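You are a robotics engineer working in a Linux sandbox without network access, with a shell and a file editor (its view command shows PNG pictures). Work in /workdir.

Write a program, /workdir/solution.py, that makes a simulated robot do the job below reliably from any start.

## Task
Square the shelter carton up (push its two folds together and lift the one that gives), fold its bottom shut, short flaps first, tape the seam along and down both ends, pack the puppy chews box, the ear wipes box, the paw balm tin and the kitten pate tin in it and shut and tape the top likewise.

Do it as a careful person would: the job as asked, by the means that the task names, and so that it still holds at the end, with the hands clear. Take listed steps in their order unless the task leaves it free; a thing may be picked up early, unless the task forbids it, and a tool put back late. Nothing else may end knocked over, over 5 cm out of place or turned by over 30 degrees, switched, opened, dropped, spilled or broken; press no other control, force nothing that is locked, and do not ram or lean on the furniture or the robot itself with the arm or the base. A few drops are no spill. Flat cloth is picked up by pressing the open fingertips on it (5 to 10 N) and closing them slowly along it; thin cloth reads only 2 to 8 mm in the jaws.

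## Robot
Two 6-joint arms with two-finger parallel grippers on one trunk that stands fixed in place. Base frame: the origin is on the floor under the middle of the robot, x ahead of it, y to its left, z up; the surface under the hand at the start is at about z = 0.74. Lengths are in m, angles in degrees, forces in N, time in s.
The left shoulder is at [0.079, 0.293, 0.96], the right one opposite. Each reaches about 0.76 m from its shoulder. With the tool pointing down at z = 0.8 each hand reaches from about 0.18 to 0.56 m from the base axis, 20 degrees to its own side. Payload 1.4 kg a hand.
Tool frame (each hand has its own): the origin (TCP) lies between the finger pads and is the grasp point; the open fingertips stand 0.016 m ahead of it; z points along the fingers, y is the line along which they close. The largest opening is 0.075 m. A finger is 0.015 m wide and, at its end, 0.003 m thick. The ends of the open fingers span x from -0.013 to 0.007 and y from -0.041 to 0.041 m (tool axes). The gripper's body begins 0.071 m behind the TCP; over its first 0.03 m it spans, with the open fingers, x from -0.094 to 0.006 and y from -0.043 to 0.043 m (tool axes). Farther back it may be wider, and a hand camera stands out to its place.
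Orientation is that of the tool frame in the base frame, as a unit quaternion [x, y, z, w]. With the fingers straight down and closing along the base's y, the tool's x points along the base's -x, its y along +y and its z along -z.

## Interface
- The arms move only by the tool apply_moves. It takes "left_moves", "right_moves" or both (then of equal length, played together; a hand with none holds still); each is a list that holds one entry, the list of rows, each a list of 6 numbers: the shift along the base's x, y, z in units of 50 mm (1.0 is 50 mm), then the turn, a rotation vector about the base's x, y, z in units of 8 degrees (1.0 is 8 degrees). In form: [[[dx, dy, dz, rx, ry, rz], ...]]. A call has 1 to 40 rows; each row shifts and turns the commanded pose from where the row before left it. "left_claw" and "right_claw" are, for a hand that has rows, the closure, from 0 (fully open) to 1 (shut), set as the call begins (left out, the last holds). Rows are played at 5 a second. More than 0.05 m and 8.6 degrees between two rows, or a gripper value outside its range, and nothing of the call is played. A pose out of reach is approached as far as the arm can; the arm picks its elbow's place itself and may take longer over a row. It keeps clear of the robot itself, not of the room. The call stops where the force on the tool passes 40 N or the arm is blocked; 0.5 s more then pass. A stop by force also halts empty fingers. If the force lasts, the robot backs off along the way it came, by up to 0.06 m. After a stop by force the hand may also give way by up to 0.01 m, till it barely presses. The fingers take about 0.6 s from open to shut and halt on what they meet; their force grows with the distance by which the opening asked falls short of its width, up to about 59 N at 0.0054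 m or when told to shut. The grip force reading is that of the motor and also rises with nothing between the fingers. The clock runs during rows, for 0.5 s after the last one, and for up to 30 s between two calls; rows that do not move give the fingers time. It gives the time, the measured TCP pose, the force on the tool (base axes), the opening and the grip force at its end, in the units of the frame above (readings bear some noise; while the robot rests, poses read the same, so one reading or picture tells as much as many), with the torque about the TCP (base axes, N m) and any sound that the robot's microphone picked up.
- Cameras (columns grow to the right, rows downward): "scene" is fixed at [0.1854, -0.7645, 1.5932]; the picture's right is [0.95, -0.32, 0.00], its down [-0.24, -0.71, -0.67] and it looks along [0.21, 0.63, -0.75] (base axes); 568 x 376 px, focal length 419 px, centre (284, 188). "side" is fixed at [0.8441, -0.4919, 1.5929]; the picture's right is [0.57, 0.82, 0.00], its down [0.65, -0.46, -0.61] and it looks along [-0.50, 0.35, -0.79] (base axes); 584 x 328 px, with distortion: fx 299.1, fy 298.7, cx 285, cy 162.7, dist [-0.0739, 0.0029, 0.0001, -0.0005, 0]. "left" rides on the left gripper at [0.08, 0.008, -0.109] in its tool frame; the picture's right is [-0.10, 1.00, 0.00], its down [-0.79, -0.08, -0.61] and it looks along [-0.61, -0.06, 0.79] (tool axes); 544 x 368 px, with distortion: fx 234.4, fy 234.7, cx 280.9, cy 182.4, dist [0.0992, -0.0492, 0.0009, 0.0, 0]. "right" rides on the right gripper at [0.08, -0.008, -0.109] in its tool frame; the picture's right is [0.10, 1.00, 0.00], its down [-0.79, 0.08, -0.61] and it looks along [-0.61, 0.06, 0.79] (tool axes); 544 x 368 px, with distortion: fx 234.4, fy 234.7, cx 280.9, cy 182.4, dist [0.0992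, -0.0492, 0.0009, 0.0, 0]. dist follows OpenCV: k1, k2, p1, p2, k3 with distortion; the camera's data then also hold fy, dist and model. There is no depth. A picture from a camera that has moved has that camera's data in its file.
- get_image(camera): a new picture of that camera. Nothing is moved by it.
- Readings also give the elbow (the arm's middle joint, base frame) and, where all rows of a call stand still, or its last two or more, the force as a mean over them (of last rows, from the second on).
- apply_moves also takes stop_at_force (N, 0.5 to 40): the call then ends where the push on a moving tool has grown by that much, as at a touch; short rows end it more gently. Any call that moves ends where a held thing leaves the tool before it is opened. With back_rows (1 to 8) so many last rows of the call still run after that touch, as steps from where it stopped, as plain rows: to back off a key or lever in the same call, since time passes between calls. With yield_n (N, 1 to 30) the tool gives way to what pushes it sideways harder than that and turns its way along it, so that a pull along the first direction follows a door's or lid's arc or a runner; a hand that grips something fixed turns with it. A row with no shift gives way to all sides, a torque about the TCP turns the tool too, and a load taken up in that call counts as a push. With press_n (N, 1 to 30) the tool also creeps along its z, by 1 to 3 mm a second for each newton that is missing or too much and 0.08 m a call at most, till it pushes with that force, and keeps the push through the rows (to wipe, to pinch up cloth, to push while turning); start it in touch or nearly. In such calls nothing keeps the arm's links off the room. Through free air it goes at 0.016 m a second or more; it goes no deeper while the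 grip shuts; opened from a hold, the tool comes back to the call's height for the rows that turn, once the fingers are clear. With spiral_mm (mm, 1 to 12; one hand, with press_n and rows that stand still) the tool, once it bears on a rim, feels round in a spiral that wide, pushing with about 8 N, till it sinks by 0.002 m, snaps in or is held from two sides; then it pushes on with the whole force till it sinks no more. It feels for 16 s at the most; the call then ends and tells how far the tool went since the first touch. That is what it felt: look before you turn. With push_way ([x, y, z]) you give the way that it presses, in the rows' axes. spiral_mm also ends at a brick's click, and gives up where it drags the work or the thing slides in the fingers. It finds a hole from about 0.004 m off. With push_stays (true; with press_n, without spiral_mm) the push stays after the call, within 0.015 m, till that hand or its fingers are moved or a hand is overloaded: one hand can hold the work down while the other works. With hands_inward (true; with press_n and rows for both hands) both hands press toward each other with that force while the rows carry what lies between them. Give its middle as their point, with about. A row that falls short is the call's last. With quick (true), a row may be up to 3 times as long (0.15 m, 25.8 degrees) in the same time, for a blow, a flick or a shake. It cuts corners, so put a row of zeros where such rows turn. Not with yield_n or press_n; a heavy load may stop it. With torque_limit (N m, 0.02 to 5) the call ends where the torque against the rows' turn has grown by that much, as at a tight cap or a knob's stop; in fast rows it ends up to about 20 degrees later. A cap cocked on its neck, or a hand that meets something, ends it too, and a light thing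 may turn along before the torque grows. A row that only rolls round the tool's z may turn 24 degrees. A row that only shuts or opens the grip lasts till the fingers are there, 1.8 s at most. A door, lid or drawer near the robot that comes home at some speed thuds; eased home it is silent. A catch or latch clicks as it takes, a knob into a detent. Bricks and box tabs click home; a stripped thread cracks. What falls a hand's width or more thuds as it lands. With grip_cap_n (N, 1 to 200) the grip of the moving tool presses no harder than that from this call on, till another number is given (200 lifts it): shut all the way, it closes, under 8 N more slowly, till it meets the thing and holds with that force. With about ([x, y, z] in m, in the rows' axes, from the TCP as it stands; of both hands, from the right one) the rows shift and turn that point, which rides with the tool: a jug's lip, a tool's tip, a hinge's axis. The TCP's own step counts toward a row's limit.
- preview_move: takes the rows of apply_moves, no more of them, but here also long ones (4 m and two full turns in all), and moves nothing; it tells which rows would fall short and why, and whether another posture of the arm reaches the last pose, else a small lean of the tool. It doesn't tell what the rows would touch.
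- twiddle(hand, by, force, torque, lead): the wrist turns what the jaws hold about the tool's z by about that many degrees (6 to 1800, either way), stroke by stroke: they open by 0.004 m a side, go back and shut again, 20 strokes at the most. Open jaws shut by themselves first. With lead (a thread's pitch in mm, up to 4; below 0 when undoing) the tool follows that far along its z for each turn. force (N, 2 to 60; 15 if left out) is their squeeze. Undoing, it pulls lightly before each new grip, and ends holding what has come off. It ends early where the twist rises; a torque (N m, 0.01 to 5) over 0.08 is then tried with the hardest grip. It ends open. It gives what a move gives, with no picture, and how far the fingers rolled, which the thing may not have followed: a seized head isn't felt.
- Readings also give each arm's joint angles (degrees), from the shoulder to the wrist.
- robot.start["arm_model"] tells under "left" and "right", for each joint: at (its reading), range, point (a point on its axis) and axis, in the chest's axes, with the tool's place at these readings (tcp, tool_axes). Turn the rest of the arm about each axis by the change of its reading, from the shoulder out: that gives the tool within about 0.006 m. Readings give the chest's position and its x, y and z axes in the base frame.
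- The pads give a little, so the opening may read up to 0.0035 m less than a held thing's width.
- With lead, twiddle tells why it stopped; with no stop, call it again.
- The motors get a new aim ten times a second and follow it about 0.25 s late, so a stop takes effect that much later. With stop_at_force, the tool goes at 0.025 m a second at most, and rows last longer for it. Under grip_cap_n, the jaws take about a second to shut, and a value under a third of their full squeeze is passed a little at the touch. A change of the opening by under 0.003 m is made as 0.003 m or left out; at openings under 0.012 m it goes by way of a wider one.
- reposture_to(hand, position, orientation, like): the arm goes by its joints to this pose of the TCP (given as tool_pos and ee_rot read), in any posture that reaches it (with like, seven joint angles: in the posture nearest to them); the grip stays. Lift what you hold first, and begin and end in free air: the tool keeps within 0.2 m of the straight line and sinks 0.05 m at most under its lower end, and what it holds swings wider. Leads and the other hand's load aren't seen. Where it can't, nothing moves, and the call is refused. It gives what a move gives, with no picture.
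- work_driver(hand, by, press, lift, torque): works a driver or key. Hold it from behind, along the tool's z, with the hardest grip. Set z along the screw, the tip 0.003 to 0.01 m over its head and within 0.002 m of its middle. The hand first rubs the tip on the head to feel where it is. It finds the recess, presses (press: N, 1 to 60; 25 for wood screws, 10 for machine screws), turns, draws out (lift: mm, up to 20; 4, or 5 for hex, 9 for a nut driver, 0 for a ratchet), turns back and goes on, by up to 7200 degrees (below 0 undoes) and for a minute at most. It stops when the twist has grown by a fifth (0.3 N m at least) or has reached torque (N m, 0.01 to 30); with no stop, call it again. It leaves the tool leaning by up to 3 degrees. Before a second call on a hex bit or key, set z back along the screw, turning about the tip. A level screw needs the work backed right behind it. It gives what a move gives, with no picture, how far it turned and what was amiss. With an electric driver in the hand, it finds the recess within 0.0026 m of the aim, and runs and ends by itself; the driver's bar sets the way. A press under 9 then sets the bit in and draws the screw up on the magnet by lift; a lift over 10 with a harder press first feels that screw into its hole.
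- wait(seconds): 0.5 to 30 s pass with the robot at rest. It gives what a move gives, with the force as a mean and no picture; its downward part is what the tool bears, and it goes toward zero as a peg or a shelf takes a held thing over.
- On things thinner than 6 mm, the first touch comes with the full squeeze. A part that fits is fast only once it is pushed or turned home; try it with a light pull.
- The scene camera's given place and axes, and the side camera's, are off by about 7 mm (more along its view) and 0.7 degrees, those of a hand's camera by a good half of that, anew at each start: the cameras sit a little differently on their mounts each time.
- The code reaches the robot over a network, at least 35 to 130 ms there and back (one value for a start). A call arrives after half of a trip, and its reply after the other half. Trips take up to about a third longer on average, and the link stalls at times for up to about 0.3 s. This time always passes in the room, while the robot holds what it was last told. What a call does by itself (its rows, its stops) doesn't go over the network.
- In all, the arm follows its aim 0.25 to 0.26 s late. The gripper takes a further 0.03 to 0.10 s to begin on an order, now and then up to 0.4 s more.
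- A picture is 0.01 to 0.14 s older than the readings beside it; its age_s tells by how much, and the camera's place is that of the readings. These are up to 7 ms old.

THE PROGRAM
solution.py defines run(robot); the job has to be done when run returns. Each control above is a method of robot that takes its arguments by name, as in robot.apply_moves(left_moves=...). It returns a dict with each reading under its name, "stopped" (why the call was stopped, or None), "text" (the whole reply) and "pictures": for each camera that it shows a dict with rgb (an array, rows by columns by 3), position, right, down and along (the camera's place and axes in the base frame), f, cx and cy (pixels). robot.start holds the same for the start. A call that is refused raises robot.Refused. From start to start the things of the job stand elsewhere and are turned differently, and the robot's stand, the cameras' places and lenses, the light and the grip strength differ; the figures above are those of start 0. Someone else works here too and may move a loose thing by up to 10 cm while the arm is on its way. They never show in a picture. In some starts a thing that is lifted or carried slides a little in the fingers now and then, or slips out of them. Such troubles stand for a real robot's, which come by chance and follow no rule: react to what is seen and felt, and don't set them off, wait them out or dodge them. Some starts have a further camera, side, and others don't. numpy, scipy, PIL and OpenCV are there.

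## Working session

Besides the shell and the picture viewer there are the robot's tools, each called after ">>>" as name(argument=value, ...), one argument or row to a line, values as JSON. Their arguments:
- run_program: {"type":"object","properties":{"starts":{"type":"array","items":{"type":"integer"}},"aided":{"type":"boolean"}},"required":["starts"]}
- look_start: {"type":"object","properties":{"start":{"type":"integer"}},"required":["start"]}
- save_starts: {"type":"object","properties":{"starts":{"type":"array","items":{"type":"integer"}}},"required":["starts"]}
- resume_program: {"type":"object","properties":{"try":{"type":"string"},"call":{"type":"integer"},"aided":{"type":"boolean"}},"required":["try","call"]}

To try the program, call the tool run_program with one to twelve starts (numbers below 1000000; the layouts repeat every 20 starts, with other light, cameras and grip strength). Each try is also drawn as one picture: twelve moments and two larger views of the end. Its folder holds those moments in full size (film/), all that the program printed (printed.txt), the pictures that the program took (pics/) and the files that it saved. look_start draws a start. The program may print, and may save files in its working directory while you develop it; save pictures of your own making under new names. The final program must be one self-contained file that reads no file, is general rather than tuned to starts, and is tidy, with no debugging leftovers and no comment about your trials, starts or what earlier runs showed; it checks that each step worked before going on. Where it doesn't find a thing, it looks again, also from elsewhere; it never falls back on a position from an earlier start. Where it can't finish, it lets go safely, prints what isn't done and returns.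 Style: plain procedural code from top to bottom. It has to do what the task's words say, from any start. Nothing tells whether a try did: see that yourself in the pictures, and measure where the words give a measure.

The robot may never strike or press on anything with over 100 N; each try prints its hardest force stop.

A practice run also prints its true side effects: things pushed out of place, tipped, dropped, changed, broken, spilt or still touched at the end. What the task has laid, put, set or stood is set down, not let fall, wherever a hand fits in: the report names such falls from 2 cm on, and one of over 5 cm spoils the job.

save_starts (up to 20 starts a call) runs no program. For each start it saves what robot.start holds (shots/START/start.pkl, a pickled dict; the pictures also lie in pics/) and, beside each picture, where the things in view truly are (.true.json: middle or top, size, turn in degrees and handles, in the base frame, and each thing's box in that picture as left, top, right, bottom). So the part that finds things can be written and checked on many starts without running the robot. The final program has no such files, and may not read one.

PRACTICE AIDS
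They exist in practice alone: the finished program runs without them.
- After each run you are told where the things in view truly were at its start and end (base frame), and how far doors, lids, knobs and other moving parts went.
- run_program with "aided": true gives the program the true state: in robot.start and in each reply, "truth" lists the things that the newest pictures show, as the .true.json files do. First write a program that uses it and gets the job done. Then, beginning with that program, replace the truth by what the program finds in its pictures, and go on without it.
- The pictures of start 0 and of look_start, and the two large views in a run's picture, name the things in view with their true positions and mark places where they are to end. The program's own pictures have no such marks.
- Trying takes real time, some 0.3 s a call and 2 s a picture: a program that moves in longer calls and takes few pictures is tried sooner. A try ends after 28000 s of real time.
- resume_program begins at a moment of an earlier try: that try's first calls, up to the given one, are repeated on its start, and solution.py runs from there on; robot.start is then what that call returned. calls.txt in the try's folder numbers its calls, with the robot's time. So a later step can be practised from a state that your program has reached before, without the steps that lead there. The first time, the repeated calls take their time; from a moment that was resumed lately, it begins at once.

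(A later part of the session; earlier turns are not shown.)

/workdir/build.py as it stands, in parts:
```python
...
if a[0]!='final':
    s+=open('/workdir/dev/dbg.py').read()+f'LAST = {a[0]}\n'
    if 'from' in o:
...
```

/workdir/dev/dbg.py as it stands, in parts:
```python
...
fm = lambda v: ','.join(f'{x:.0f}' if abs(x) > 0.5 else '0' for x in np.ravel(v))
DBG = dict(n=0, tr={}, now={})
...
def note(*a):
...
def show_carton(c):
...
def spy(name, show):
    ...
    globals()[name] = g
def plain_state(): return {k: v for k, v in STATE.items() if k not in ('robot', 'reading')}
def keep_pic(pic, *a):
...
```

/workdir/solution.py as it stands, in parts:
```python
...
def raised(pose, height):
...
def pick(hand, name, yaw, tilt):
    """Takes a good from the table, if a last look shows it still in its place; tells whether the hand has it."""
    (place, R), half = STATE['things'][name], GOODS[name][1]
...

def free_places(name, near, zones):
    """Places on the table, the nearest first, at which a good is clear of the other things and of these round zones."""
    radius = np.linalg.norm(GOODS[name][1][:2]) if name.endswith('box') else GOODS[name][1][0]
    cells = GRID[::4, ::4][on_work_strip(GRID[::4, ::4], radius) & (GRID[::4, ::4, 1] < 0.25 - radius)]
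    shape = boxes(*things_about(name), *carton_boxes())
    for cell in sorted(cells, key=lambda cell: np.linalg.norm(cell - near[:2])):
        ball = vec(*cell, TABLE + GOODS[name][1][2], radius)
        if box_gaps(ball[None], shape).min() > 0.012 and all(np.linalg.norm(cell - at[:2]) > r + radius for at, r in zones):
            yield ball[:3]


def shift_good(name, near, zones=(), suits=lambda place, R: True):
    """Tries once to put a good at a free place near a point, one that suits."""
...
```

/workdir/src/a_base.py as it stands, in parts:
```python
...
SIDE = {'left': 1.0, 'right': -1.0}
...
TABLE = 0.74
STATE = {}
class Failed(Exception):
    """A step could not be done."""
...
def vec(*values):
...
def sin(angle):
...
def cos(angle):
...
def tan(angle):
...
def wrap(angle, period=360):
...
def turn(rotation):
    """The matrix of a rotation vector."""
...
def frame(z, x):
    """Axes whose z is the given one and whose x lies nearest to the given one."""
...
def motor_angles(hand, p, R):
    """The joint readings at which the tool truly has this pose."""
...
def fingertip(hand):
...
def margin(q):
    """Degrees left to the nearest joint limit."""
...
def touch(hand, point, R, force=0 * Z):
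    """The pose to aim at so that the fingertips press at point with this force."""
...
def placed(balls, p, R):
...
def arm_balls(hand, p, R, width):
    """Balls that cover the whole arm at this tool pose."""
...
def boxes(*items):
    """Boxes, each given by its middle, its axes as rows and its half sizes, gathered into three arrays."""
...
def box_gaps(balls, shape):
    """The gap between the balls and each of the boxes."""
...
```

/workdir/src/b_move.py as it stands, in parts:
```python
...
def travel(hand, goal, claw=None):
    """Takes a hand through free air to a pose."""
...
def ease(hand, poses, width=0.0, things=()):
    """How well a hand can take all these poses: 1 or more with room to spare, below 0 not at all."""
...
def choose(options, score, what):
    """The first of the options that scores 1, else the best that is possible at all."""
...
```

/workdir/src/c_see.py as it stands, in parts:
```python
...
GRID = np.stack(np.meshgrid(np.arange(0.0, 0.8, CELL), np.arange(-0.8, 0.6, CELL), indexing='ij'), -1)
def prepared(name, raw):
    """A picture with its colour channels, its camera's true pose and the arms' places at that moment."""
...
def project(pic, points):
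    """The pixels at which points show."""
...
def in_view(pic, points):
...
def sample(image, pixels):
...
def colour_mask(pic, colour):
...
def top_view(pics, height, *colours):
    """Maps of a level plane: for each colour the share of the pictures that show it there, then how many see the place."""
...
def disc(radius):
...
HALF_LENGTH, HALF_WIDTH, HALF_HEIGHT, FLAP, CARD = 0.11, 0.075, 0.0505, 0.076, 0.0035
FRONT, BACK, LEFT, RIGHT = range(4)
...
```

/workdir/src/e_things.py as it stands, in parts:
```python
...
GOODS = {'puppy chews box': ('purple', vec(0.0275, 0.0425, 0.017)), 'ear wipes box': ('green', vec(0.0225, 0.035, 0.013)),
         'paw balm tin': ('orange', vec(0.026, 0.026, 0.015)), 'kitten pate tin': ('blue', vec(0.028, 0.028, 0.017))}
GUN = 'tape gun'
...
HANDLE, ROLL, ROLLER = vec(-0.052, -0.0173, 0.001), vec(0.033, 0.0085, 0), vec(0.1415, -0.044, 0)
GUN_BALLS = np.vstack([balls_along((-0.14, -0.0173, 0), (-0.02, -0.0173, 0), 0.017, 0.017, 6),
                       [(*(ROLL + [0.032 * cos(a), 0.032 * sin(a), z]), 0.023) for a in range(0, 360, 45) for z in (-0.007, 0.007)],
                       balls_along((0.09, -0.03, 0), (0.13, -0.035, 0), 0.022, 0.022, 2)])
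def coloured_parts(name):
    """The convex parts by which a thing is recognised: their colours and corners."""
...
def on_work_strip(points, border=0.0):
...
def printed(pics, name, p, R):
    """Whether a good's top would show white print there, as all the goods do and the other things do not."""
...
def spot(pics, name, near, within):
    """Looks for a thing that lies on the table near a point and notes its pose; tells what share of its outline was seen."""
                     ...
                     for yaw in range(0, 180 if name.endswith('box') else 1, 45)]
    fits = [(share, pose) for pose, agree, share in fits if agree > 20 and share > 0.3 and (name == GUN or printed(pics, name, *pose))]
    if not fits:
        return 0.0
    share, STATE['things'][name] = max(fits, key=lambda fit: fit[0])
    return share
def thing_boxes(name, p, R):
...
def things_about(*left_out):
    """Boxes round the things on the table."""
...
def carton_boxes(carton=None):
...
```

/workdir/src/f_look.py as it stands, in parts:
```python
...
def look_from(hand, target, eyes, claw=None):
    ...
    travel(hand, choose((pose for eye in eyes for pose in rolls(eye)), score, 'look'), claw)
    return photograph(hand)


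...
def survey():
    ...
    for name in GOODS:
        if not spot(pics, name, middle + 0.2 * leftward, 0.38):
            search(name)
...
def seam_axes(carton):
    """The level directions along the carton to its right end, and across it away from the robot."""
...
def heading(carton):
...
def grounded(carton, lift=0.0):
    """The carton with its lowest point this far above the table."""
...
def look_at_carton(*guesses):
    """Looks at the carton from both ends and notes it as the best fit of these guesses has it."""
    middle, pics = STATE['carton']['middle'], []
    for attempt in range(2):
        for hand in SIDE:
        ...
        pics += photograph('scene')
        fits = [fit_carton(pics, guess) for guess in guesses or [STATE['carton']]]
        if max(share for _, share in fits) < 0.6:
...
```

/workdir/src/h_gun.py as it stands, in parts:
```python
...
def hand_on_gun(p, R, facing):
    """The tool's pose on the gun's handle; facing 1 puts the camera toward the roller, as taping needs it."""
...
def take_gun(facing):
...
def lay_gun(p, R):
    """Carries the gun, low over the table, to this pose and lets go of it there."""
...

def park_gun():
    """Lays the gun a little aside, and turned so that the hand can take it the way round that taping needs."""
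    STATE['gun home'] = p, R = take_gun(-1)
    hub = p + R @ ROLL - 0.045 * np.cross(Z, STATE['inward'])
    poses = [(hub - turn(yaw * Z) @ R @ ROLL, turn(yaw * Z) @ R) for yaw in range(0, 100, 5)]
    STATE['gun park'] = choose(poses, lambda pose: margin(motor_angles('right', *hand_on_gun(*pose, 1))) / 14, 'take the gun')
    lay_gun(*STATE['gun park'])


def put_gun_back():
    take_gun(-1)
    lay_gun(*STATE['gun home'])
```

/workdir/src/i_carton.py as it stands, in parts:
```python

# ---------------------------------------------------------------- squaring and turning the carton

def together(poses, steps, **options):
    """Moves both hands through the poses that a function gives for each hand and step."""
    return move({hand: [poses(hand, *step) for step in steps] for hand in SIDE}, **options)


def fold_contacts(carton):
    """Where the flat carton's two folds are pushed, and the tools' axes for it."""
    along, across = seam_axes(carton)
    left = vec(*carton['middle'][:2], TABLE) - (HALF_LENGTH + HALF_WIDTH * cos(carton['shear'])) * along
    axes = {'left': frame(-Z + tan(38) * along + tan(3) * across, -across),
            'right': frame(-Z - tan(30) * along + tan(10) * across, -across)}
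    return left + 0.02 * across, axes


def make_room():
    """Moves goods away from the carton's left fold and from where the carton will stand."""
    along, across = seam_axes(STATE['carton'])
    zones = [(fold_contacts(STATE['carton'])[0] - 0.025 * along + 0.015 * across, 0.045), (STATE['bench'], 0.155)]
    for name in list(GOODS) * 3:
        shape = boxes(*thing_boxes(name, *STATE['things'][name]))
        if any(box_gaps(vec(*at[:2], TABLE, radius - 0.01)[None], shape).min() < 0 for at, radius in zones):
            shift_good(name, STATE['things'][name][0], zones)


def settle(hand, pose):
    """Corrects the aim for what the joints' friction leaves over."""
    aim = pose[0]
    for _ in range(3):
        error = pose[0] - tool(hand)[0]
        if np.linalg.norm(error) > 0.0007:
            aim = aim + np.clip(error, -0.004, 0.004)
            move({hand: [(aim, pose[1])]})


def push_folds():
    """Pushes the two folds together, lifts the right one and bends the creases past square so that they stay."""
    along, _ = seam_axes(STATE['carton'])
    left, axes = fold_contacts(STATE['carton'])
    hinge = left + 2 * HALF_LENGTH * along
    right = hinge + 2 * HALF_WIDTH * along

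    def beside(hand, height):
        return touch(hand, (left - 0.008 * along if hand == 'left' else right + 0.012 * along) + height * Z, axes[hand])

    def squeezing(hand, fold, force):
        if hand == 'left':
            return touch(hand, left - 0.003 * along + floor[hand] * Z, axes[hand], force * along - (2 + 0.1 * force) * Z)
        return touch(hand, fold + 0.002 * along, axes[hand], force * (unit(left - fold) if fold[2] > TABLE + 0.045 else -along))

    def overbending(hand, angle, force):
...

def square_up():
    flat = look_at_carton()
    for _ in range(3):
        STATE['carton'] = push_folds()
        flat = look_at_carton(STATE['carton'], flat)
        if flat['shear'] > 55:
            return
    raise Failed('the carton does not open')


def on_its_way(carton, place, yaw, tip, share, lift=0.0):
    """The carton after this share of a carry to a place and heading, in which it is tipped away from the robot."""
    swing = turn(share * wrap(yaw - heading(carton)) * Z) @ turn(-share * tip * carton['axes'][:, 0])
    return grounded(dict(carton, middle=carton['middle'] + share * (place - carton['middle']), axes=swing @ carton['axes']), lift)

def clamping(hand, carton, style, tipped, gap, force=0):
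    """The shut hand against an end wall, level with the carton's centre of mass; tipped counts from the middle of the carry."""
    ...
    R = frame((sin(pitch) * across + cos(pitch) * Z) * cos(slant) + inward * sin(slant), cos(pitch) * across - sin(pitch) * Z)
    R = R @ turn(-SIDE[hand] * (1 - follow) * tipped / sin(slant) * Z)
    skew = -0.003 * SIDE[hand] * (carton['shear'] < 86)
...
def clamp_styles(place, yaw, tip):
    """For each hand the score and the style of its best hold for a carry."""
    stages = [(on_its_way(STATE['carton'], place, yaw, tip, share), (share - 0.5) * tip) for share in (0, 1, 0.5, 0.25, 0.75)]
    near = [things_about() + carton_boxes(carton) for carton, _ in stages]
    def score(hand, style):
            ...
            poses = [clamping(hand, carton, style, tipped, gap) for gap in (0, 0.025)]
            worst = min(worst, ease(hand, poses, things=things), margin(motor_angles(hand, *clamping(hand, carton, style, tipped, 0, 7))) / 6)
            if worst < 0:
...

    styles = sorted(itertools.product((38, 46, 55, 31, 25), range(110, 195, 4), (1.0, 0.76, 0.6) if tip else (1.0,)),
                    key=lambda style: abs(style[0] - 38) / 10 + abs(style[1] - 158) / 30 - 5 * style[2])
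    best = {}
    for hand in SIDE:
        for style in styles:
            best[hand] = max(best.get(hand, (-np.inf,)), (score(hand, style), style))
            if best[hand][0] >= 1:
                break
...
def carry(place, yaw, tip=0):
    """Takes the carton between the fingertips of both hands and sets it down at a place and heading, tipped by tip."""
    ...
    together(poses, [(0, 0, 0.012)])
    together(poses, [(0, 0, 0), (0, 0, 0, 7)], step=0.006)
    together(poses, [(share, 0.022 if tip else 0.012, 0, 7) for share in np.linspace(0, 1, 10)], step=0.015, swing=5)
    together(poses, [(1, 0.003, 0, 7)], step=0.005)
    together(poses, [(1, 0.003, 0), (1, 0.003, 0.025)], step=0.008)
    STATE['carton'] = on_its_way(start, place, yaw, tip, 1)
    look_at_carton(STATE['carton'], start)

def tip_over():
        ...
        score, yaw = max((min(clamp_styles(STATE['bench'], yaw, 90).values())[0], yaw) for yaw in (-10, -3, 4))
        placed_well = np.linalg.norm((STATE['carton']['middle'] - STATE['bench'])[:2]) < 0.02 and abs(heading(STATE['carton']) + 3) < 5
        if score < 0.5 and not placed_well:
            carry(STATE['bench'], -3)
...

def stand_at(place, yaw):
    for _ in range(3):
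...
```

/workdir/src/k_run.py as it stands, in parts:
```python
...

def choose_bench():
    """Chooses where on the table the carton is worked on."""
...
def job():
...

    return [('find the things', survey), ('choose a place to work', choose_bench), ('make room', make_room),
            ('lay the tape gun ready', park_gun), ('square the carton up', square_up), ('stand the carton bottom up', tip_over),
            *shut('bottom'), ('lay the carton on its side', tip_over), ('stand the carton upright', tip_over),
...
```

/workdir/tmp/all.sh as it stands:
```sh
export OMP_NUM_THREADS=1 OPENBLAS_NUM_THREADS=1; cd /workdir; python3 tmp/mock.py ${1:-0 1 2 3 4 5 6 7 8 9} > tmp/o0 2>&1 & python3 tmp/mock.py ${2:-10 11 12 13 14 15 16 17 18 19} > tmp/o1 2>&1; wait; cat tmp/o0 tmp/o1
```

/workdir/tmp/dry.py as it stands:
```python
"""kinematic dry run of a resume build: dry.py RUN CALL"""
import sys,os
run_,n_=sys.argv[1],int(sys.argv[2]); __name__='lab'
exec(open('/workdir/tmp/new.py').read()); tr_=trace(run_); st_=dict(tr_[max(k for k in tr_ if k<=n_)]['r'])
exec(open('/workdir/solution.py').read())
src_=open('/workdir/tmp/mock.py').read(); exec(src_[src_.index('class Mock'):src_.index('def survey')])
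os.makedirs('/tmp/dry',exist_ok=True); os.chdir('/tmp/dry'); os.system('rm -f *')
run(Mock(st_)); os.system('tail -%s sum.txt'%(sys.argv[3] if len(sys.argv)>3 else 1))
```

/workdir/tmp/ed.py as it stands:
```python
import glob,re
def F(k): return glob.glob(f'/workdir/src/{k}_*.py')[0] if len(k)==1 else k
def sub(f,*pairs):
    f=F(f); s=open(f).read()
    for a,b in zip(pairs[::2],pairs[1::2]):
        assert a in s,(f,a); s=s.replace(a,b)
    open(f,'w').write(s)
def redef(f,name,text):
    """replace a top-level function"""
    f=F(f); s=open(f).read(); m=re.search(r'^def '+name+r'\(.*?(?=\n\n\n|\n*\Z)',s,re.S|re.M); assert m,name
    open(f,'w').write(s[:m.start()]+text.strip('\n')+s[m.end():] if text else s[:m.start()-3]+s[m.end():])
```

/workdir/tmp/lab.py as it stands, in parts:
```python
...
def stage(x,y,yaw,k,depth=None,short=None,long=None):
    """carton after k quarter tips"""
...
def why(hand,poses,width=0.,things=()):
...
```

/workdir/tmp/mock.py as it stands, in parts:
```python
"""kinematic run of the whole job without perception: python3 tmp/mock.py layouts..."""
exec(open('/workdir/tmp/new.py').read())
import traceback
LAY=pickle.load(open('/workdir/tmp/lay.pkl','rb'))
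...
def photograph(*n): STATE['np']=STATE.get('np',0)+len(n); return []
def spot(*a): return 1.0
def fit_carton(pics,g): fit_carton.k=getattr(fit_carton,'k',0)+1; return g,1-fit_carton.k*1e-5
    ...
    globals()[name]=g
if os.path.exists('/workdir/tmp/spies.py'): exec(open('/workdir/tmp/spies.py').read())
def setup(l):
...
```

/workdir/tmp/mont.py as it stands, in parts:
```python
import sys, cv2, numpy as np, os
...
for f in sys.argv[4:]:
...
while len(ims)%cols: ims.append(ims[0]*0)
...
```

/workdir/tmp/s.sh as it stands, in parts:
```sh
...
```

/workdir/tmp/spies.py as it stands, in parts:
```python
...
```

```bash
cd /workdir && cat > tmp/t.py <<'EOF'
exec(open('tmp/ed.py').read())
redef('e','printed','')
sub('e'," and (name == GUN or printed(pics, name, *pose))]","]","max(fits, key=lambda fit: fit[0])","max(fits, key=lambda fit: fit[0] + 0.1 * (np.linalg.norm(fit[1][0] - near) < 0.02))")
sub('f',"if not spot(pics, name, middle + 0.2 * leftward, 0.38):","if spot(pics, name, middle + 0.2 * leftward, 0.38) < 0.5:")
redef('g','free_places','''
def free_places(name, near, zones):
    """Places on the table, the nearest first, at which a good is clear of the other things and of these boxes."""
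    radius = np.linalg.norm(GOODS[name][1][:2]) if name.endswith('box') else GOODS[name][1][0]
    cells = GRID[::4, ::4][on_work_strip(GRID[::4, ::4], radius) & (GRID[::4, ::4, 1] < 0.26 - radius)]
    shape = boxes(*things_about(name), *carton_boxes(), *zones)
    for cell in sorted(cells, key=lambda cell: np.linalg.norm(cell - near[:2])):
        ball = vec(*cell, TABLE + GOODS[name][1][2], radius)
        if box_gaps(ball[None], shape).min() > 0.012:
            yield ball[:3]
''')
redef('h','park_gun','''
def park_gun():
    """Lays the gun a little aside, and turned so that the hand can take it the way round that taping needs."""
    STATE['gun home'] = p, R = take_gun(-1)
    hub = p + R @ ROLL
    hub = hub - np.clip(hub[1] + 0.57, 0, 0.05) * np.cross(Z, STATE['inward'])
    poses = [(hub - nearer * STATE['inward'] - turn(yaw * Z) @ R @ ROLL, turn(yaw * Z) @ R)
             for nearer in (0, 0.03, -0.03, 0.06) for yaw in range(0, 100, 5)]

    def score(pose):
        grasps = [raised(hand_on_gun(*pose, facing), height) for facing in (1, -1) for height in (0, 0.08)]
        clear = box_gaps(placed(GUN_BALLS, *pose), boxes(STATE['room'][1], *things_about(), *carton_boxes())).min()
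        return min(ease('right', grasps, 0.06) / 1.5, clear / 0.005)

    STATE['gun park'] = choose(poses, score, 'take the gun')
    lay_gun(*STATE['gun park'])
''')
redef('i','fold_contacts','''
def fold_contacts(carton):
    """Where the flat carton's left fold is pushed, and the tools' axes for pushing the folds."""
    along, across = seam_axes(carton)
    axes = {'left': frame(-Z + tan(38) * along + tan(6) * across, -across),
            'right': frame(-Z - tan(30) * along + tan(10) * across, -across)}
    return vec(*carton['middle'][:2], TABLE) - (HALF_LENGTH + HALF_WIDTH * cos(carton['shear'])) * along + 0.02 * across, axes


def pushing_ease(flat):
    """How well both hands can push the folds of a flat carton that lies like this."""
    along, across = seam_axes(flat)
    left, axes = fold_contacts(flat)
    ways = {'left': [left, left + 0.06 * along + 0.15 * Z], 'right': [left + 0.385 * along, left + 0.2 * along + 0.16 * Z]}
    poses = {hand: [touch(hand, point, axes[hand]) for point in way] for hand, way in ways.items()}
    gun = thing_boxes(GUN, *STATE['things'][GUN])
    rim = np.array([(*(flat['middle'] + u * along + v * across), 0) for u in (-0.185, 0.185) for v in np.linspace(-0.127, 0.127, 12)])
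    return min(*(ease(hand, poses[hand]) / 1.3 for hand in SIDE), box_gaps(rim, boxes(STATE['room'][1], *gun)).min() / 0.02,
               box_gaps(arm_balls('right', *poses['right'][0], 0.0), boxes(*gun)).min() / 0.02)


def choose_bench():
    """Chooses where on the table the carton is squared up, and where it is folded, taped and packed."""
    edge, inward = STATE['edge'], STATE['inward']
    place = vec(0.41, -0.17, TABLE)
    depth = (place - edge) @ inward
    STATE['bench'] = bench = place + (np.clip(depth, 0.115, 0.21) - depth) * inward
    STATE['slew'] = np.interp(bench[0], (0.35, 0.39, 0.44, 0.49), (31, 37, 40, 41))
    changes = sorted(itertools.product((0, -2, 2, -4), range(10), (0, -1, 1, -2, -3)), key=lambda change: np.abs(change) @ (1, 1, 2))
    flats = (on_its_way(STATE['carton'], bench + vec(x, y - 5, 0) / 100, 4 * yaw - 4, 0, 1) for x, y, yaw in changes)
    STATE['flat place'] = choose(flats, pushing_ease, 'push the folds')
''')
redef('i','make_room','''
def make_room():
    """Moves goods out of the way of the carton and of the left hand."""
    flat, zones = STATE['flat place'], []
    for share in (0.3, 0.6, 1):
        sliding = on_its_way(STATE['carton'], flat['middle'], heading(flat), 0, share)
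        zones.append((sliding['middle'], sliding['axes'].T, (0.19, 0.132, 0.1)))
    zones.append((flat['middle'] + flat['axes'] @ [-0.205, 0.035, 0], flat['axes'].T, (0.035, 0.04, 0.1)))
    zones += [(STATE['bench'], turn(yaw * Z).T, (0.1, 0.135, 0.1)) for yaw in (-5, 18, STATE['slew'])]
    for name in list(GOODS) * 3:
        p, R = STATE['things'][name]
        points = np.vstack([coloured_parts(name)[0][1] * shrink for shrink in ((1, 1, 1), (1, 0, 1), (0, 1, 1))]) @ R.T + p
        if box_gaps(np.column_stack([points, np.full(len(points), 0.004)]), boxes(*zones)).min() < 0:
            shift_good(name, p, zones)


def slide_flat():
    """Slides the flat carton, under the fingertips of both hands, to where its folds can be pushed."""
    start, flat = STATE['carton'], STATE['flat place']

    def poses(hand, share, up, force=0, style=None):
        away, forward, spin = style or styles[hand]
        carton = on_its_way(start, flat['middle'], heading(flat), 0, share)
        point = carton['middle'] + carton['axes'] @ [-0.01 - 0.125 * SIDE[hand], away, 0.006 + up]
        return touch(hand, point, frame(vec(forward, -0.15 - 0.15 * SIDE[hand], -1), turn(spin * Z) @ -X), -force * Z)

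    styles = {hand: choose(itertools.product((0, -0.04, 0.04), (0.1, -0.1, 0.3), (0, -40, 40)),
                           lambda style: ease(hand, [poses(hand, share, 0, style=style) for share in (0, 1)], things=things_about()),
                           'slide the carton') for hand in SIDE}
    for hand in SIDE:
        travel(hand, poses(hand, 0, 0.05), claw=1)
    together(poses, [(0, 0), (0, 0, 5)], step=0.012)
    together(poses, [(share, 0, 5) for share in np.linspace(0.2, 1, 5)], step=0.008)
    together(poses, [(1, 0), (1, 0.05)], step=0.01)
''')
redef('i','square_up','''
def square_up():
    flat = look_at_carton()
    for _ in range(4):
        for _ in range(2):
            if pushing_ease(flat) < 0.6 or not stands_at(STATE['flat place']['middle'], heading(STATE['flat place'])):
                make_room()
                slide_flat()
                flat = look_at_carton(STATE['flat place'], flat)
        flat = look_at_carton(push_folds(), flat)
        if flat['shear'] > 55:
            return
    raise Failed('the carton does not open')
''')
redef('i','stand_at','''
def stands_at(place, yaw):
    return np.linalg.norm((STATE['carton']['middle'] - place)[:2]) < 0.02 and abs(wrap(heading(STATE['carton']) - yaw)) < 4


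def stand_at(place, yaw):
    for _ in range(3):
        if not stands_at(place, yaw):
            carry(place, yaw)
''')
sub('i',"""        placed_well = np.linalg.norm((STATE['carton']['middle'] - STATE['bench'])[:2]) < 0.02 and abs(heading(STATE['carton']) + 3) < 5
        if score < 0.5 and not placed_well:""","        if score < 0.5 and not stands_at(STATE['bench'], -3):",
"R = R @ turn(-SIDE[hand] * (1 - follow) * tipped / sin(slant) * Z)","R = R @ turn(SIDE[hand] * (7 - (1 - follow) * tipped / sin(slant)) * Z)",
"""    styles = sorted(itertools.product((38, 46, 55, 31, 25), range(110, 195, 4), (1.0, 0.76, 0.6) if tip else (1.0,)),
                    key=lambda style: abs(style[0] - 38) / 10 + abs(style[1] - 158) / 30 - 5 * style[2])
    best = {}
    for hand in SIDE:
        for style in styles:
""","""    best = {}
    for hand, slants, follows in (('left', (32, 36, 28), (1.0, 0.9)), ('right', (32, 36, 28, 42), (1.0, 0.88, 0.76, 0.68))):
        for follow, slant, pitch in itertools.product(follows if tip else (1.0,), slants, sorted(range(110, 195, 4), key=lambda a: abs(a - 157))):
            style = slant, pitch, follow
""","tipped, 0, 7))) / 6)","tipped, 0, CLAMP))) / 6)","(0, 0, 0, 7)]","(0, 0, 0, CLAMP)]","0.012, 0, 7)","0.012, 0, CLAMP)","(1, 0.003, 0, 7)","(1, 0.003, 0, CLAMP)",
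"turning the carton\n\n","turning the carton\n\nCLAMP = 10\n\n\n","    STATE['carton'] = on_its_way(start, place, yaw, tip, 1)\n    look_at_carton(STATE['carton'], start)","    look_at_carton(on_its_way(start, place, yaw, tip, 1), start)")
sub('f',"    middle, pics = STATE['carton']['middle'], []\n","    guesses, pics = guesses or [STATE['carton']], []\n    STATE['carton'], middle = guesses[0], guesses[0]['middle']\n","in guesses or [STATE['carton']]]","in guesses]")
redef('k','choose_bench','')
sub('k',"""('choose a place to work', choose_bench), ('make room', make_room),
            ('lay the tape gun ready', park_gun), ""","""('lay the tape gun ready', park_gun), ('choose a place to work', choose_bench),
            ('make room', make_room), """)
open('tmp/spies.py','w').write('''spy('clamp_styles',lambda r,*a: STATE.update(cs=min(r.values())[0]))
spy('carry',lambda r,*a: 'C%d%s:%.1f'%(a[1],'T' if len(a)>2 else '',STATE['cs']))
spy('shift_good',lambda r,*a: 's-'+a[0].split()[1])
spy('slide_flat',lambda r,*a: 'slide '+fm(STATE['flat place']['middle'][:2]*100)+'/'+fm(heading(STATE['flat place'])))
spy('way_in',lambda r,*a: f'in{r[0]:.1f}/{r[1]}')
spy('brace_style',lambda r,*a: f'B{r[0]:.1f}')
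spy('choose',lambda r,o,s,w: f'[{w} {s(r):.1f}]' if s(r)<.7 else '')
job0=job
def job(): return job0()[:int(os.environ.get('N',99))]
''')
EOF
python3 tmp/t.py && time N=12 sh tmp/all.sh | sed 's/ [0-9]*s [0-9]*c [0-9]*p cpu[0-9]*//'
```

```text
0 s-pate slide 37,-16/-4 C-3:0.3 FAIL 5 stand the carton bottom up: no posture to carry the carton @carry:196<tip_over:220
1 FAIL 2 choose a place to work: no posture to push the folds @choose:109<choose_bench:42
2 s-chews slide 38,-20/0 C-3:0.1 FAIL 5 stand the carton bottom up: no posture to carry the carton @carry:196<tip_over:220
3 FAIL 3 make room: no way to move the ear wipes box @shift_good:100<make_room:57
4 s-chews s-pate slide 41,-19/-4 C-3:0.5 FAIL 5 stand the carton bottom up: no posture to carry the carton @carry:196<tip_over:220
5 s-chews FAIL 3 make room: no way to move the paw balm tin @shift_good:100<make_room:57
6 [push the folds 0.3] s-chews s-pate slide 31,-13/-8 slide 31,-13/-8 C-3:0.3 FAIL 5 stand the carton bottom up: no posture to carry the carton @carry:196<tip_over:220
7 s-chews s-pate slide 47,-15/-4 C-3:0.2 FAIL 5 stand the carton bottom up: no posture to carry the carton @carry:196<tip_over:220
8 FAIL 3 make room: no way to move the puppy chews box @shift_good:100<make_room:57
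9 slide 40,-22/-8 C-3:0.5 FAIL 5 stand the carton bottom up: no posture to carry the carton @carry:196<tip_over:220
10 s-chews s-pate slide 41,-14/-4 C-3:0.5 FAIL 5 stand the carton bottom up: no posture to carry the carton @carry:196<tip_over:220
11 s-chews s-pate slide 41,-15/-4 C-3:0.5 FAIL 5 stand the carton bottom up: no posture to carry the carton @carry:196<tip_over:220
12 s-chews FAIL 4 square the carton up: the left hand cannot reach its next pose @move:15<travel:74<slide_flat:74<square_up:141
13 slide 39,-20/-4 C-3:0.5 FAIL 5 stand the carton bottom up: no posture to carry the carton @carry:196<tip_over:220
14 slide 37,-21/-4 C-3:0.5 FAIL 5 stand the carton bottom up: no posture to carry the carton @carry:196<tip_over:220
15 s-balm s-pate FAIL 4 square the carton up: the right hand finds no free way @route:68<travel:74<look_from:19<look_at_carton:146<square_up:136
16 slide 39,-22/-8 C-3:0.5 FAIL 5 stand the carton bottom up: no posture to carry the carton @carry:196<tip_over:220
17 slide 39,-22/-4 FAIL 5 stand the carton bottom up: no posture to carry the carton @carry:196<tip_over:220
18 s-wipes s-balm slide 41,-19/-4 C-3:0.5 FAIL 5 stand the carton bottom up: no posture to carry the carton @carry:196<tip_over:220
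19 s-chews s-pate slide 39,-19/0 C-3:0.3 FAIL 5 stand the carton bottom up: no posture to carry the carton @carry:196<tip_over:220
real	0m52.659s
user	1m33.098s
sys	0m0.113s
```

```bash
cd /workdir && cat > tmp/t.py <<'EOF'
exec(open('/workdir/tmp/lab.py').read())
if sys.argv[1]=='0':
  o=[]
  for l in range(20):
    st=load_start(l); fresh(st); e=LAY[l]; pic=prepared('scene',st['pictures']['scene']); i=e['into']; left=np.cross(Z,i); hub=vec(*e['hub'],TABLE)
    dep=hub@i-e['edge']; m=colour_mask(pic,'table').astype(np.float32); ends=[]
    for d in (.03,.08,.13,.2,.28):
        t=np.arange(0.05,.4,.005); P=hub+(d-dep)*i-t[:,None]*left; s=sample(m,project(pic,P))[:,0]*in_view(pic,P)
        k=np.nonzero(s>.5)[0]
        if len(k) and k[-1]+2<len(t) and in_view(pic,P)[k[-1]+2]: ends.append(t[k[-1]])
    o.append(f'{l}:{np.median(ends)*1000:.0f}/{dep*1000:.0f}' if ends else f'{l}:?')
  print(*o)
else:
  for k in (0,1):
    c=stage(.41,-.17,-3,k)
    for hand,sts in (('left',[(s,p,1) for s in (32,36,39) for p in range(130,180,4)]),('right',[(s,p,f) for s in (32,38,42) for p in range(126,180,4) for f in (1,.88,.76,.68)])):
      res=[]
      for st in sts:
        w=[]
        for sh in (0,.5,1):
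            cc=on_its_way(c,c['middle'],-3,90,sh); P=[clamping(hand,cc,st,(sh-.5)*90,g) for g in (0,.025)]
            w.append((ease(hand,P,0,carton_boxes(cc)),sh,P,cc)); w.append((margin(motor_angles(hand,*clamping(hand,cc,st,(sh-.5)*90,0,10)))/6,sh+10,[clamping(hand,cc,st,(sh-.5)*90,0,10)],None))
        w.sort(key=lambda a:a[0]); res.append((w[0][0],st,w[:2]))
      res.sort(key=lambda a:-a[0])
      for sc,st,w in res[:2]: print(k,hand,st,f'{sc:.1f}',*[f'@{a[1]} '+why(hand,a[2],0,carton_boxes(a[3]) if a[3] else ()).split(' |')[0] for a in w])
EOF
sh tmp/two.sh
```

```text
0:? 1:160/224 2:? 3:305/240 4:? 5:? 6:? 7:155/219 8:150/226 9:145/223 10:? 11:? 12:130/250 13:135/254 14:? 15:200/215 16:155/237 17:? 18:130/250 19:?
0 left (39, 158, 1) 1.1 @1 1.1 #0 j3=34 @11 1.0 #0 j3=33
0 left (36, 154, 1) 0.9 @0 0.9 #0 box0 7mm ball 85,0,-118 @1 1.5 #0 j3=37
0 right (42, 150, 1) 0.1 @1 0.1 #1 j4=87 @0.5 0.2 #0 box11 2mm ball -47,11,-31
0 right (38, 150, 1) -0.2 @0.5 -0.2 #0 box11 -2mm ball -47,11,-31 @1 -0.2 #0 box11 -2mm ball -47,11,-31
1 left (39, 150, 1) 1.5 @0.5 1.5 #0 box9 12mm ball -47,-11,-31 @0 1.5 #0 box9 12mm ball -47,-11,-31
1 left (39, 158, 1) 1.5 @0.5 1.5 #0 box9 12mm ball -47,-11,-31 @0 1.5 #0 box9 12mm ball -47,-11,-31
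1 right (42, 146, 1) 1.6 @0 1.6 #0 j4=-75 @1 1.7 #1 j4=74
1 right (38, 150, 1) 1.3 @1 1.3 #1 j4=77 @0 1.4 #0 box12 11mm ball -47,11,-31
```

```bash
cd /workdir && cat > tmp/t.py <<'EOF'
exec(open('tmp/ed.py').read())
sub('i',"SIDE[hand] * (7 - (1 - follow) * tipped / sin(slant)) * Z)","(5 * (hand == 'left') - SIDE[hand] * (1 - follow) * tipped / sin(slant)) * Z)",
"(('left', (32, 36, 28), (1.0, 0.9)), ('right', (32, 36, 28, 42), (1.0, 0.88, 0.76, 0.68)))","(('left', (34, 38, 30), (1.0, 0.92)), ('right', (34, 38, 30, 42), (1.0, 0.88, 0.76, 0.68)))",
"    stages = [(on_its_way(STATE['carton'], place,","    squared = dict(STATE['carton'], shear=max(STATE['carton']['shear'], 85))\n    stages = [(on_its_way(squared, place,")
sub('h',"""    hub = hub - np.clip(hub[1] + 0.57, 0, 0.05) * np.cross(Z, STATE['inward'])
""","""    hub = hub - np.clip(min(hub[1] + 0.6, table_beside(hub) - 0.06), 0, 0.12) * np.cross(Z, STATE['inward'])
""","def park_gun():",'''def table_beside(point):
    """How far to the right of a point the table is seen to go on."""
    table = top_view(STATE['last look'], 0.0, 'table')[0]
    offsets = GRID[cv2.erode(table, disc(0.005)) > 0.5] - point[:2]
    beside = offsets[np.abs(offsets @ STATE['inward'][:2] + 0.05) < 0.1] @ np.cross(STATE['inward'], Z)[:2]
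    return np.percentile(np.r_[beside[beside > 0], 0], 98)


def park_gun():''')
sub('f',"    return photograph(hand)\n","    STATE['last look'] = photograph(hand)\n    return STATE['last look']\n")
sub('dev/dbg.py',"('robot', 'reading')","('robot', 'reading', 'last look')")
sub('tmp/mock.py',"def spot(*a)","def table_beside(*a): return .13\ndef spot(*a)")
exec(open('/workdir/tmp/new.py').read())
for s in (13,0,3,6):
    p=shot(f'051_{s}',43); STATE['last look']=[p]; g,R=STATE['things'][GUN]; print(s,round(table_beside(g+R@ROLL),3),end='; ')
EOF
python3 tmp/t.py && python3 tmp/mont.py tmp/a.png 4 0.5 runs/051_*/s043*.png; time N=12 sh tmp/all.sh | sed 's/ [0-9]*s [0-9]*c [0-9]*p cpu[0-9]*//; s/:1\.[0-9]//g; s/FAIL \([0-9]*\) [^:]*:/F\1/'
```

```text
13 0.125; 0 0.121; 3 0.118; 6 0.192; 0 s-pate slide 37,-18/-4 C-3 C4T:0.2 C37 B1.1 C-3:0.9 C4T C4T:0.8
1 F2 no posture to push the folds @choose:109<choose_bench:42
2 s-chews slide 38,-22/0 F5 no posture to carry the carton @carry:197<tip_over:221
3 F3 no way to move the ear wipes box @shift_good:100<make_room:57
4 s-chews s-pate slide 41,-22/-4 C4T:0.6 C38 B1.1 C-3 C4T C4T
5 slide 41,-22/-4 F5 no posture to carry the carton @carry:197<tip_over:221
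6 s-chews s-pate slide 31,-13/0 C-3 C4T:0.2 C31 B1.1 C-3 C-3T C4T:0.3
7 s-chews s-pate slide 49,-16/0 C-3 F5 no posture to carry the carton @carry:197<tip_over:221
8 F3 no way to move the puppy chews box @shift_good:100<make_room:57
9 slide 44,-17/-4 F5 the left hand cannot reach its next pose @move:15<together:10<carry:207<tip_over:221
10 s-chews s-pate slide 41,-16/-4 C-3 C-3T:0.7 C38 B1.1 C-3 C4T C4T
11 s-chews s-pate slide 41,-17/-4 C-3 C4T:0.6 C38 B1.1 C-3 C4T C4T
12 s-chews F4 the left hand cannot reach its next pose @move:15<travel:74<slide_flat:74<square_up:141
13 slide 39,-22/-4 C4T:0.5 C38 B1.1 C-3 C4T C4T
14 slide 39,-22/-4 C-3T:0.9 C38 B1.1 C-3 C4T C4T
15 s-balm s-pate slide 41,-15/-4 C-3 C4T:0.6 C38 B1.1 C-3 C4T C4T
16 slide 41,-19/-4 C-3T:0.9 C38 B1.1 C-3 C4T C4T
17 slide 39,-22/-8 C-3T:0.9 C38 B1.1 C-3 C4T C4T
18 s-balm slide 41,-22/-4 F5 the left hand cannot reach its next pose @move:15<together:10<carry:207<tip_over:221
19 s-chews s-pate slide 39,-21/0 F5 no posture to carry the carton @carry:197<tip_over:221
real	2m1.902s
user	3m22.469s
sys	0m0.979s
```

View /workdir/tmp/a.png

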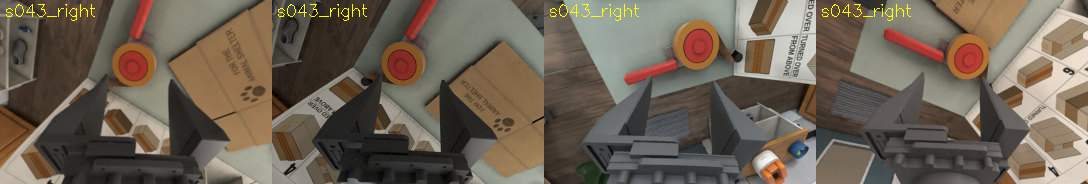

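```bash
cd /workdir && cat > dev/x1.py <<'EOF'
def EXTRA():
    off = vec(-.001, -.003, 0)
    def poses(hand, lift, fwd, gap, force=0):
        along, across = seam_axes(c); inward = SIDE[hand] * along; pitch = 150; slant = 34
        R = frame((sin(pitch) * across + cos(pitch) * Z) * cos(slant) + inward * sin(slant), cos(pitch) * across - sin(pitch) * Z) @ turn(SIDE[hand] * spin * Z)
        point = c['middle'] + (lift - 0.003 * SIDE[hand]) * Z + (fwd - .037) * across - inward * (HALF_LENGTH + CARD + gap + 0.003 * cos(slant))
        return touch(hand, point, R, force * (inward + .05 * Z))
    first = True
    for spin, F, lifts in [(0,10,(.02,.04)),(6,10,(.02,.04)),(12,10,(.02,.04)),(12,7,(.02,.04)),(12,9,(.02,.04,.06,.08,.1,.12,.125,.09))]:
        photograph('scene')
        c = dict(DBG['carton']); c['middle'] = c['middle'] + off; STATE['carton'] = c
        if first:
            for h in SIDE: travel(h, poses(h, 0, 0, .03), claw=1)
        first = False
        together(poses, [(0, 0, .025)])
        together(poses, [(0, 0, 0), (0, 0, 0, F)], step=.006)
        for lift in lifts:
            together(poses, [(lift, 0, 0, F)], step=.006)
            note(f"sp{spin} F{F} lift{lift} " + show_carton(DBG['carton'])[:32], fm([fingertip(h)[2] * 1000 for h in SIDE]))
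        e = lifts[-1] * (len(lifts) > 2)
        together(poses, [(e, 0, 0, F), (e, 0, 0), (e, 0, .025)], step=.008)
    note(show_carton(DBG['carton']))
EOF
python3 build.py 4 dev/x1.py from=051_13 step=5; python3 tmp/dry.py 051_13 77
```

```text
resume 051_start13 call 77
END @110 t216
```

>>> resume_program(
  try="051_start13",
  call=77,
  aided=true,
)

```text
start 13: the program ran to its end; ended at 217 s after 38 calls; force stops 0; side effects: none; picture: runs/058_start13/film.png
truly, at the start (base frame, m): shelter carton middle [0.405, -0.136, 0.742], turned -86.0 degrees; puppy chews box middle [0.353, 0.031, 0.757], turned -100.0 degrees; shelter carton inside top [0.361, -0.139, 0.818], turned -86.0 degrees; ear wipes box middle [0.434, 0.219, 0.753], turned -98.0 degrees; paw balm tin middle [0.369, 0.136, 0.755], turned 14.0 degrees; kitten pate tin middle [0.464, 0.13, 0.757], turned -68.0 degrees; shelter carton left bottom flap middle [0.318, -0.107, 0.748], turned to 0.0 degrees (shut 90.0, open 0.0); shelter carton front bottom flap middle [0.317, -0.142, 0.742], turned to 0.0 degrees (shut 90.0, open 0.0); shelter carton left wall middle [0.403, -0.101, 0.748], turned to 2.0 degrees (shut 90.0, open 0.0); keeper cap middle [0.291, 0.468, 0.749], turned -93.0 degrees; treat tube middle [0.278, 0.326, 0.781], turned -83.0 degrees; shelter carton back bottom flap middle [0.327, -0.292, 0.751], turned to 0.0 degrees (shut 90.0, open 0.0); shelter carton left top flap middle [0.487, -0.095, 0.748], turned to 0.0 degrees (shut 90.0, open 0.0); shelter carton front top flap middle [0.494, -0.13, 0.742], turned to 0.0 degrees (shut 90.0, open 0.0); treat tube middle [0.388, 0.329, 0.781], turned -80.0 degrees; shelter carton back wall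 middle [0.415, -0.286, 0.751], turned to 178.0 degrees (shut 90.0, open 0.0)
truly, at the end (base frame, m): shelter carton middle [0.343, -0.166, 0.742], turned -65.0 degrees; puppy chews box middle [0.353, 0.031, 0.757], turned -100.0 degrees; ear wipes box middle [0.434, 0.219, 0.753], turned -98.0 degrees; paw balm tin middle [0.369, 0.136, 0.755], turned 14.0 degrees; kitten pate tin middle [0.464, 0.13, 0.757], turned -68.0 degrees; shelter carton left top flap middle [0.376, -0.039, 0.818], turned to -0.0 degrees (shut 90.0, open 0.0); shelter carton right bottom flap middle [0.319, -0.314, 0.817], turned to -0.0 degrees (shut 90.0, open 0.0); shelter carton right wall middle [0.395, -0.278, 0.818], turned to 81.4 degrees (shut 90.0, open 0.0); shelter carton left wall middle [0.3, -0.075, 0.818], turned to 81.4 degrees (shut 90.0, open 0.0); shelter carton back wall middle [0.352, -0.187, 0.894], turned to 98.6 degrees (shut 90.0, open 0.0); shelter carton back bottom flap middle [0.272, -0.225, 0.894], turned to 0.4 degrees (shut 90.0, open 0.0); shelter carton back top flap middle [0.433, -0.149, 0.894], turned to 0.1 degrees (shut 90.0, open 0.0); shelter carton right top flap middle [0.472, -0.241, 0.817], turned to 0.0 degrees (shut 90.0, open 0.0); shelter carton left bottom flap middle [0.223, -0.112, 0.818], turned to 0.0 degrees (shut 90.0, open 0.0); shelter carton front top flap middle [0.423, -0.128, 0.743], turned to 1.1 degrees (shut 90.0, open 0.0); shelter carton front bottom flap middle [0.262, -0.204, 0.743], turned to 1.2 degrees (shut 90.0, open 0.0)
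truly, parts that move: shelter carton left bottom flap turns from 90 (shut) to 0 (open) degrees: 0 at the start, 0 to 0 on the way, 0 at the end; shelter carton front bottom flap turns from 90 (shut) to 0 (open) degrees: 0 at the start, 0 to 1.2 on the way, 1.2 at the end; shelter carton left wall turns from 90 (shut) to 0 (open) degrees: 2 at the start, 2 to 89 on the way, 81.4 at the end; shelter carton back bottom flap turns from 90 (shut) to 0 (open) degrees: 0 at the start, 0 to 0.4 on the way, 0.4 at the end; shelter carton left top flap turns from 90 (shut) to 0 (open) degrees: 0 at the start, 0 to 0 on the way, -0 at the end; shelter carton front top flap turns from 90 (shut) to 0 (open) degrees: 0 at the start, 0 to 1.1 on the way, 1.1 at the end; shelter carton back wall turns from 90 (shut) to 0 (open) degrees: 178 at the start, 91.1 to 178 on the way, 98.6 at the end; shelter carton right bottom flap turns from 90 (shut) to 0 (open) degrees: -0 at the start, -0 to -0 on the way, -0 at the end
```

```bash
cd /workdir && tmp/s.sh
```

```text
== runs/058_start13
sp0 F10 lift0.02 C 408,-161,833 y3 p-7 r-0 s89 b0 837,842
sp0 F10 lift0.04 C 407,-161,849 y3 p-14 r0 s89 b0 857,862
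sp6 F10 lift0.02 C 407,-169,833 y3 p-7 r-0 s86 b0 837,842
sp6 F10 lift0.04 C 405,-169,849 y3 p-16 r0 s87 b0 857,863
sp12 F10 lift0.02 C 408,-174,834 y2 p-7 r0 s82 b0, 838,843
sp12 F10 lift0.04 C 406,-174,849 y2 p-16 r0 s82 b0 858,862
sp12 F7 lift0.02 C 406,-174,833 y2 p-7 r0 s82 b0, 837,841
sp12 F7 lift0.04 C 404,-174,849 y2 p-16 r-0 s82 b 858,861
sp12 F9 lift0.02 C 407,-174,834 y1 p-8 r0 s82 b0, 838,843
sp12 F9 lift0.04 C 405,-174,849 y1 p-16 r0 s82 b0 858,863
sp12 F9 lift0.06 C 402,-174,864 y1 p-25 r0 s82 b0 878,883
sp12 F9 lift0.08 C 397,-175,879 y2 p-37 r1 s82 b0 897,903
sp12 F9 lift0.1 C 393,-174,896 y1 p-45 r1 s82 b0 918,922
sp12 F9 lift0.12 C 393,-175,916 y1 p-45 r1 s82 b0 937,942
sp12 F9 lift0.125 C 392,-175,920 y2 p-47 r1 s82 b0 942,947
sp12 F9 lift0.09 C 390,-175,887 y1 p-50 r1 s83 b0 910,914
C 348,-177,818 y25 p0 r-0 s81 b0,0,0,0 t1,0,0,0
END @115 t216
```

```bash
cd /workdir
cat > tmp/t.py <<'EOF'
exec(open('tmp/ed.py').read())
redef('i','clamping','''
def clamping(hand, carton, slant, pitch, gap, force=0):
    """The side of the shut fingertips against an end wall, level with the carton's centre of mass.

    On a sheared carton the two hands press a little off that line, which squares it."""
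    along, across = seam_axes(carton)
    inward = SIDE[hand] * along
    R = frame((sin(pitch) * across + cos(pitch) * Z) * cos(slant) + inward * sin(slant), cos(pitch) * across - sin(pitch) * Z)
    flaps = cos(carton['top'][FRONT]) - cos(carton['bottom'][FRONT])
    point = carton['middle'] + carton['axes'] @ [0, 0.011 * flaps, 0.0004 * SIDE[hand] * (carton['shear'] - 90)]
    point = point - inward * (HALF_LENGTH + CARD + gap + 0.003 * cos(slant))
    return touch(hand, point, R, force * (inward + 0.05 * Z))


def carrying_stages(carton, place, yaw, tip):
    """The carton's poses in a carry, each with how far the hands have pitched by then.

    A tipped carton is set on its edge before the turn is complete, and is rolled down from there."""
    rolled = 24 if tip else 0
    end = on_its_way(carton, place, yaw, tip, 1)
    short = place - sin(rolled) * (end['middle'][2] - TABLE + 0.02) * seam_axes(end)[1]
    stages = [(on_its_way(carton, short, yaw, tip - rolled, share, 0.02 if tip else 0.004), share * (tip - rolled))
              for share in np.linspace(0, 1, 9)]
    return stages + [(on_its_way(stages[-1][0], place, yaw, rolled, share, -0.002), tip - rolled) for share in (0, 0.5, 1)]
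''')
redef('i','clamp_styles','''
def clamp_styles(place, yaw, tip):
    """For each hand the score, slant and pitch of its best hold for a carry."""
    squared = dict(STATE['carton'], shear=max(STATE['carton']['shear'], 85))
    stages = carrying_stages(squared, place, yaw, tip)
    stages = [(carton, turned, things_about() + carton_boxes(carton)) for carton, turned in ((squared, 0), stages[-1], stages[8], stages[4])]

    def score(hand, slant, pitch):
        worst = 1.0
        for carton, turned, things in stages:
            poses = [clamping(hand, carton, slant, pitch + turned, *press) for press in ((0, 0), (0.025, 0), (0, CLAMP))]
            worst = min(worst, ease(hand, poses[:2], things=things), margin(motor_angles(hand, *poses[2])) / 6)
            if worst < 0:
                break
        return worst

    best = {}
    for hand in SIDE:
        for style in itertools.product((34, 38, 30), sorted(range(90, 195, 4), key=lambda pitch: abs(pitch + tip / 3 - 155))):
            best[hand] = max(best.get(hand, (-np.inf,)), (score(hand, *style), *style))
            if best[hand][0] >= 1:
                break
    return best
''')
redef('i','carry','''
def carry(place, yaw, tip=0):
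    """Takes the carton between the fingertips of both hands and sets it down at a place and heading, tipped by tip."""
    styles = clamp_styles(place, yaw, tip)
    if min(styles.values())[0] < 0.15:
        raise Failed('no posture to carry the carton')
    start = STATE['carton']
    stages = carrying_stages(start, place, yaw, tip)

    def poses(hand, carton, turned, gap, force=0):
        return clamping(hand, carton, styles[hand][1], styles[hand][2] + turned, gap, force)

    for hand in SIDE:
        travel(hand, poses(hand, grounded(start, 0.01), 0, 0.025), claw=1)
    together(poses, [(start, 0, 0.008), (start, 0, 0), (start, 0, 0, CLAMP)], step=0.007)
    together(poses, [(*stage, 0, CLAMP) for stage in stages[:-3]], step=0.015, swing=5)
    together(poses, [(*stage, 0, CLAMP) for stage in stages[-3:]], step=0.007)
    together(poses, [(*stages[-1], 0), (*stages[-1], 0.025)], step=0.008)
    look_at_carton(grounded(stages[-1][0]), start)
''')
EOF
python3 tmp/t.py; time N=12 sh tmp/all.sh "0 2 5 6 7" "9 13 16 18 19" | sed 's/ [0-9]*s [0-9]*c [0-9]*p cpu[0-9]*//; s/:1\.[0-9]//g; s/FAIL \([0-9]*\) [^:]*:/F\1/'; python3 build.py 9 from=051_13,051_3 step=5
```

```text
0 s-pate slide 37,-18/-4 C-10T:0.9 C37:0.4 B1.1 C-3:0.9 C4T C-3T
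2 s-chews slide 38,-22/0 C4T:0.7 C36 B1.1 C-3 C4T C-3T:0.9
5 slide 41,-22/-4 C-3T C38:0.6 B1.1 C4T:0.5 C-3T
6 s-chews s-pate slide 31,-13/0 C-3 C-3T C31 B1.1 C-3 C-3T C-3T:0.6
7 s-chews s-pate slide 49,-16/0 C-3T F6 no posture to fold the short flaps @choose:109<push_short_flaps:276<fold_short_flaps:312
9 slide 44,-17/-4 C4T C39 B1.1 C4T C4T
13 slide 39,-22/-4 C4T C38 B1.1 C4T:0.5 C4T
16 slide 41,-19/-4 C4T C38 B1.1 C4T:0.6 C4T
18 s-balm slide 41,-22/-4 C4T C38 B1.1 C4T:0.6 C4T
19 s-chews s-pate slide 39,-21/0 C4T C36 B1.1 C-3 C4T C4T
resume 051_start13 call 77
resume 051_start3 call 76
real	0m38.791s
user	1m11.729s
sys	0m0.915s
```

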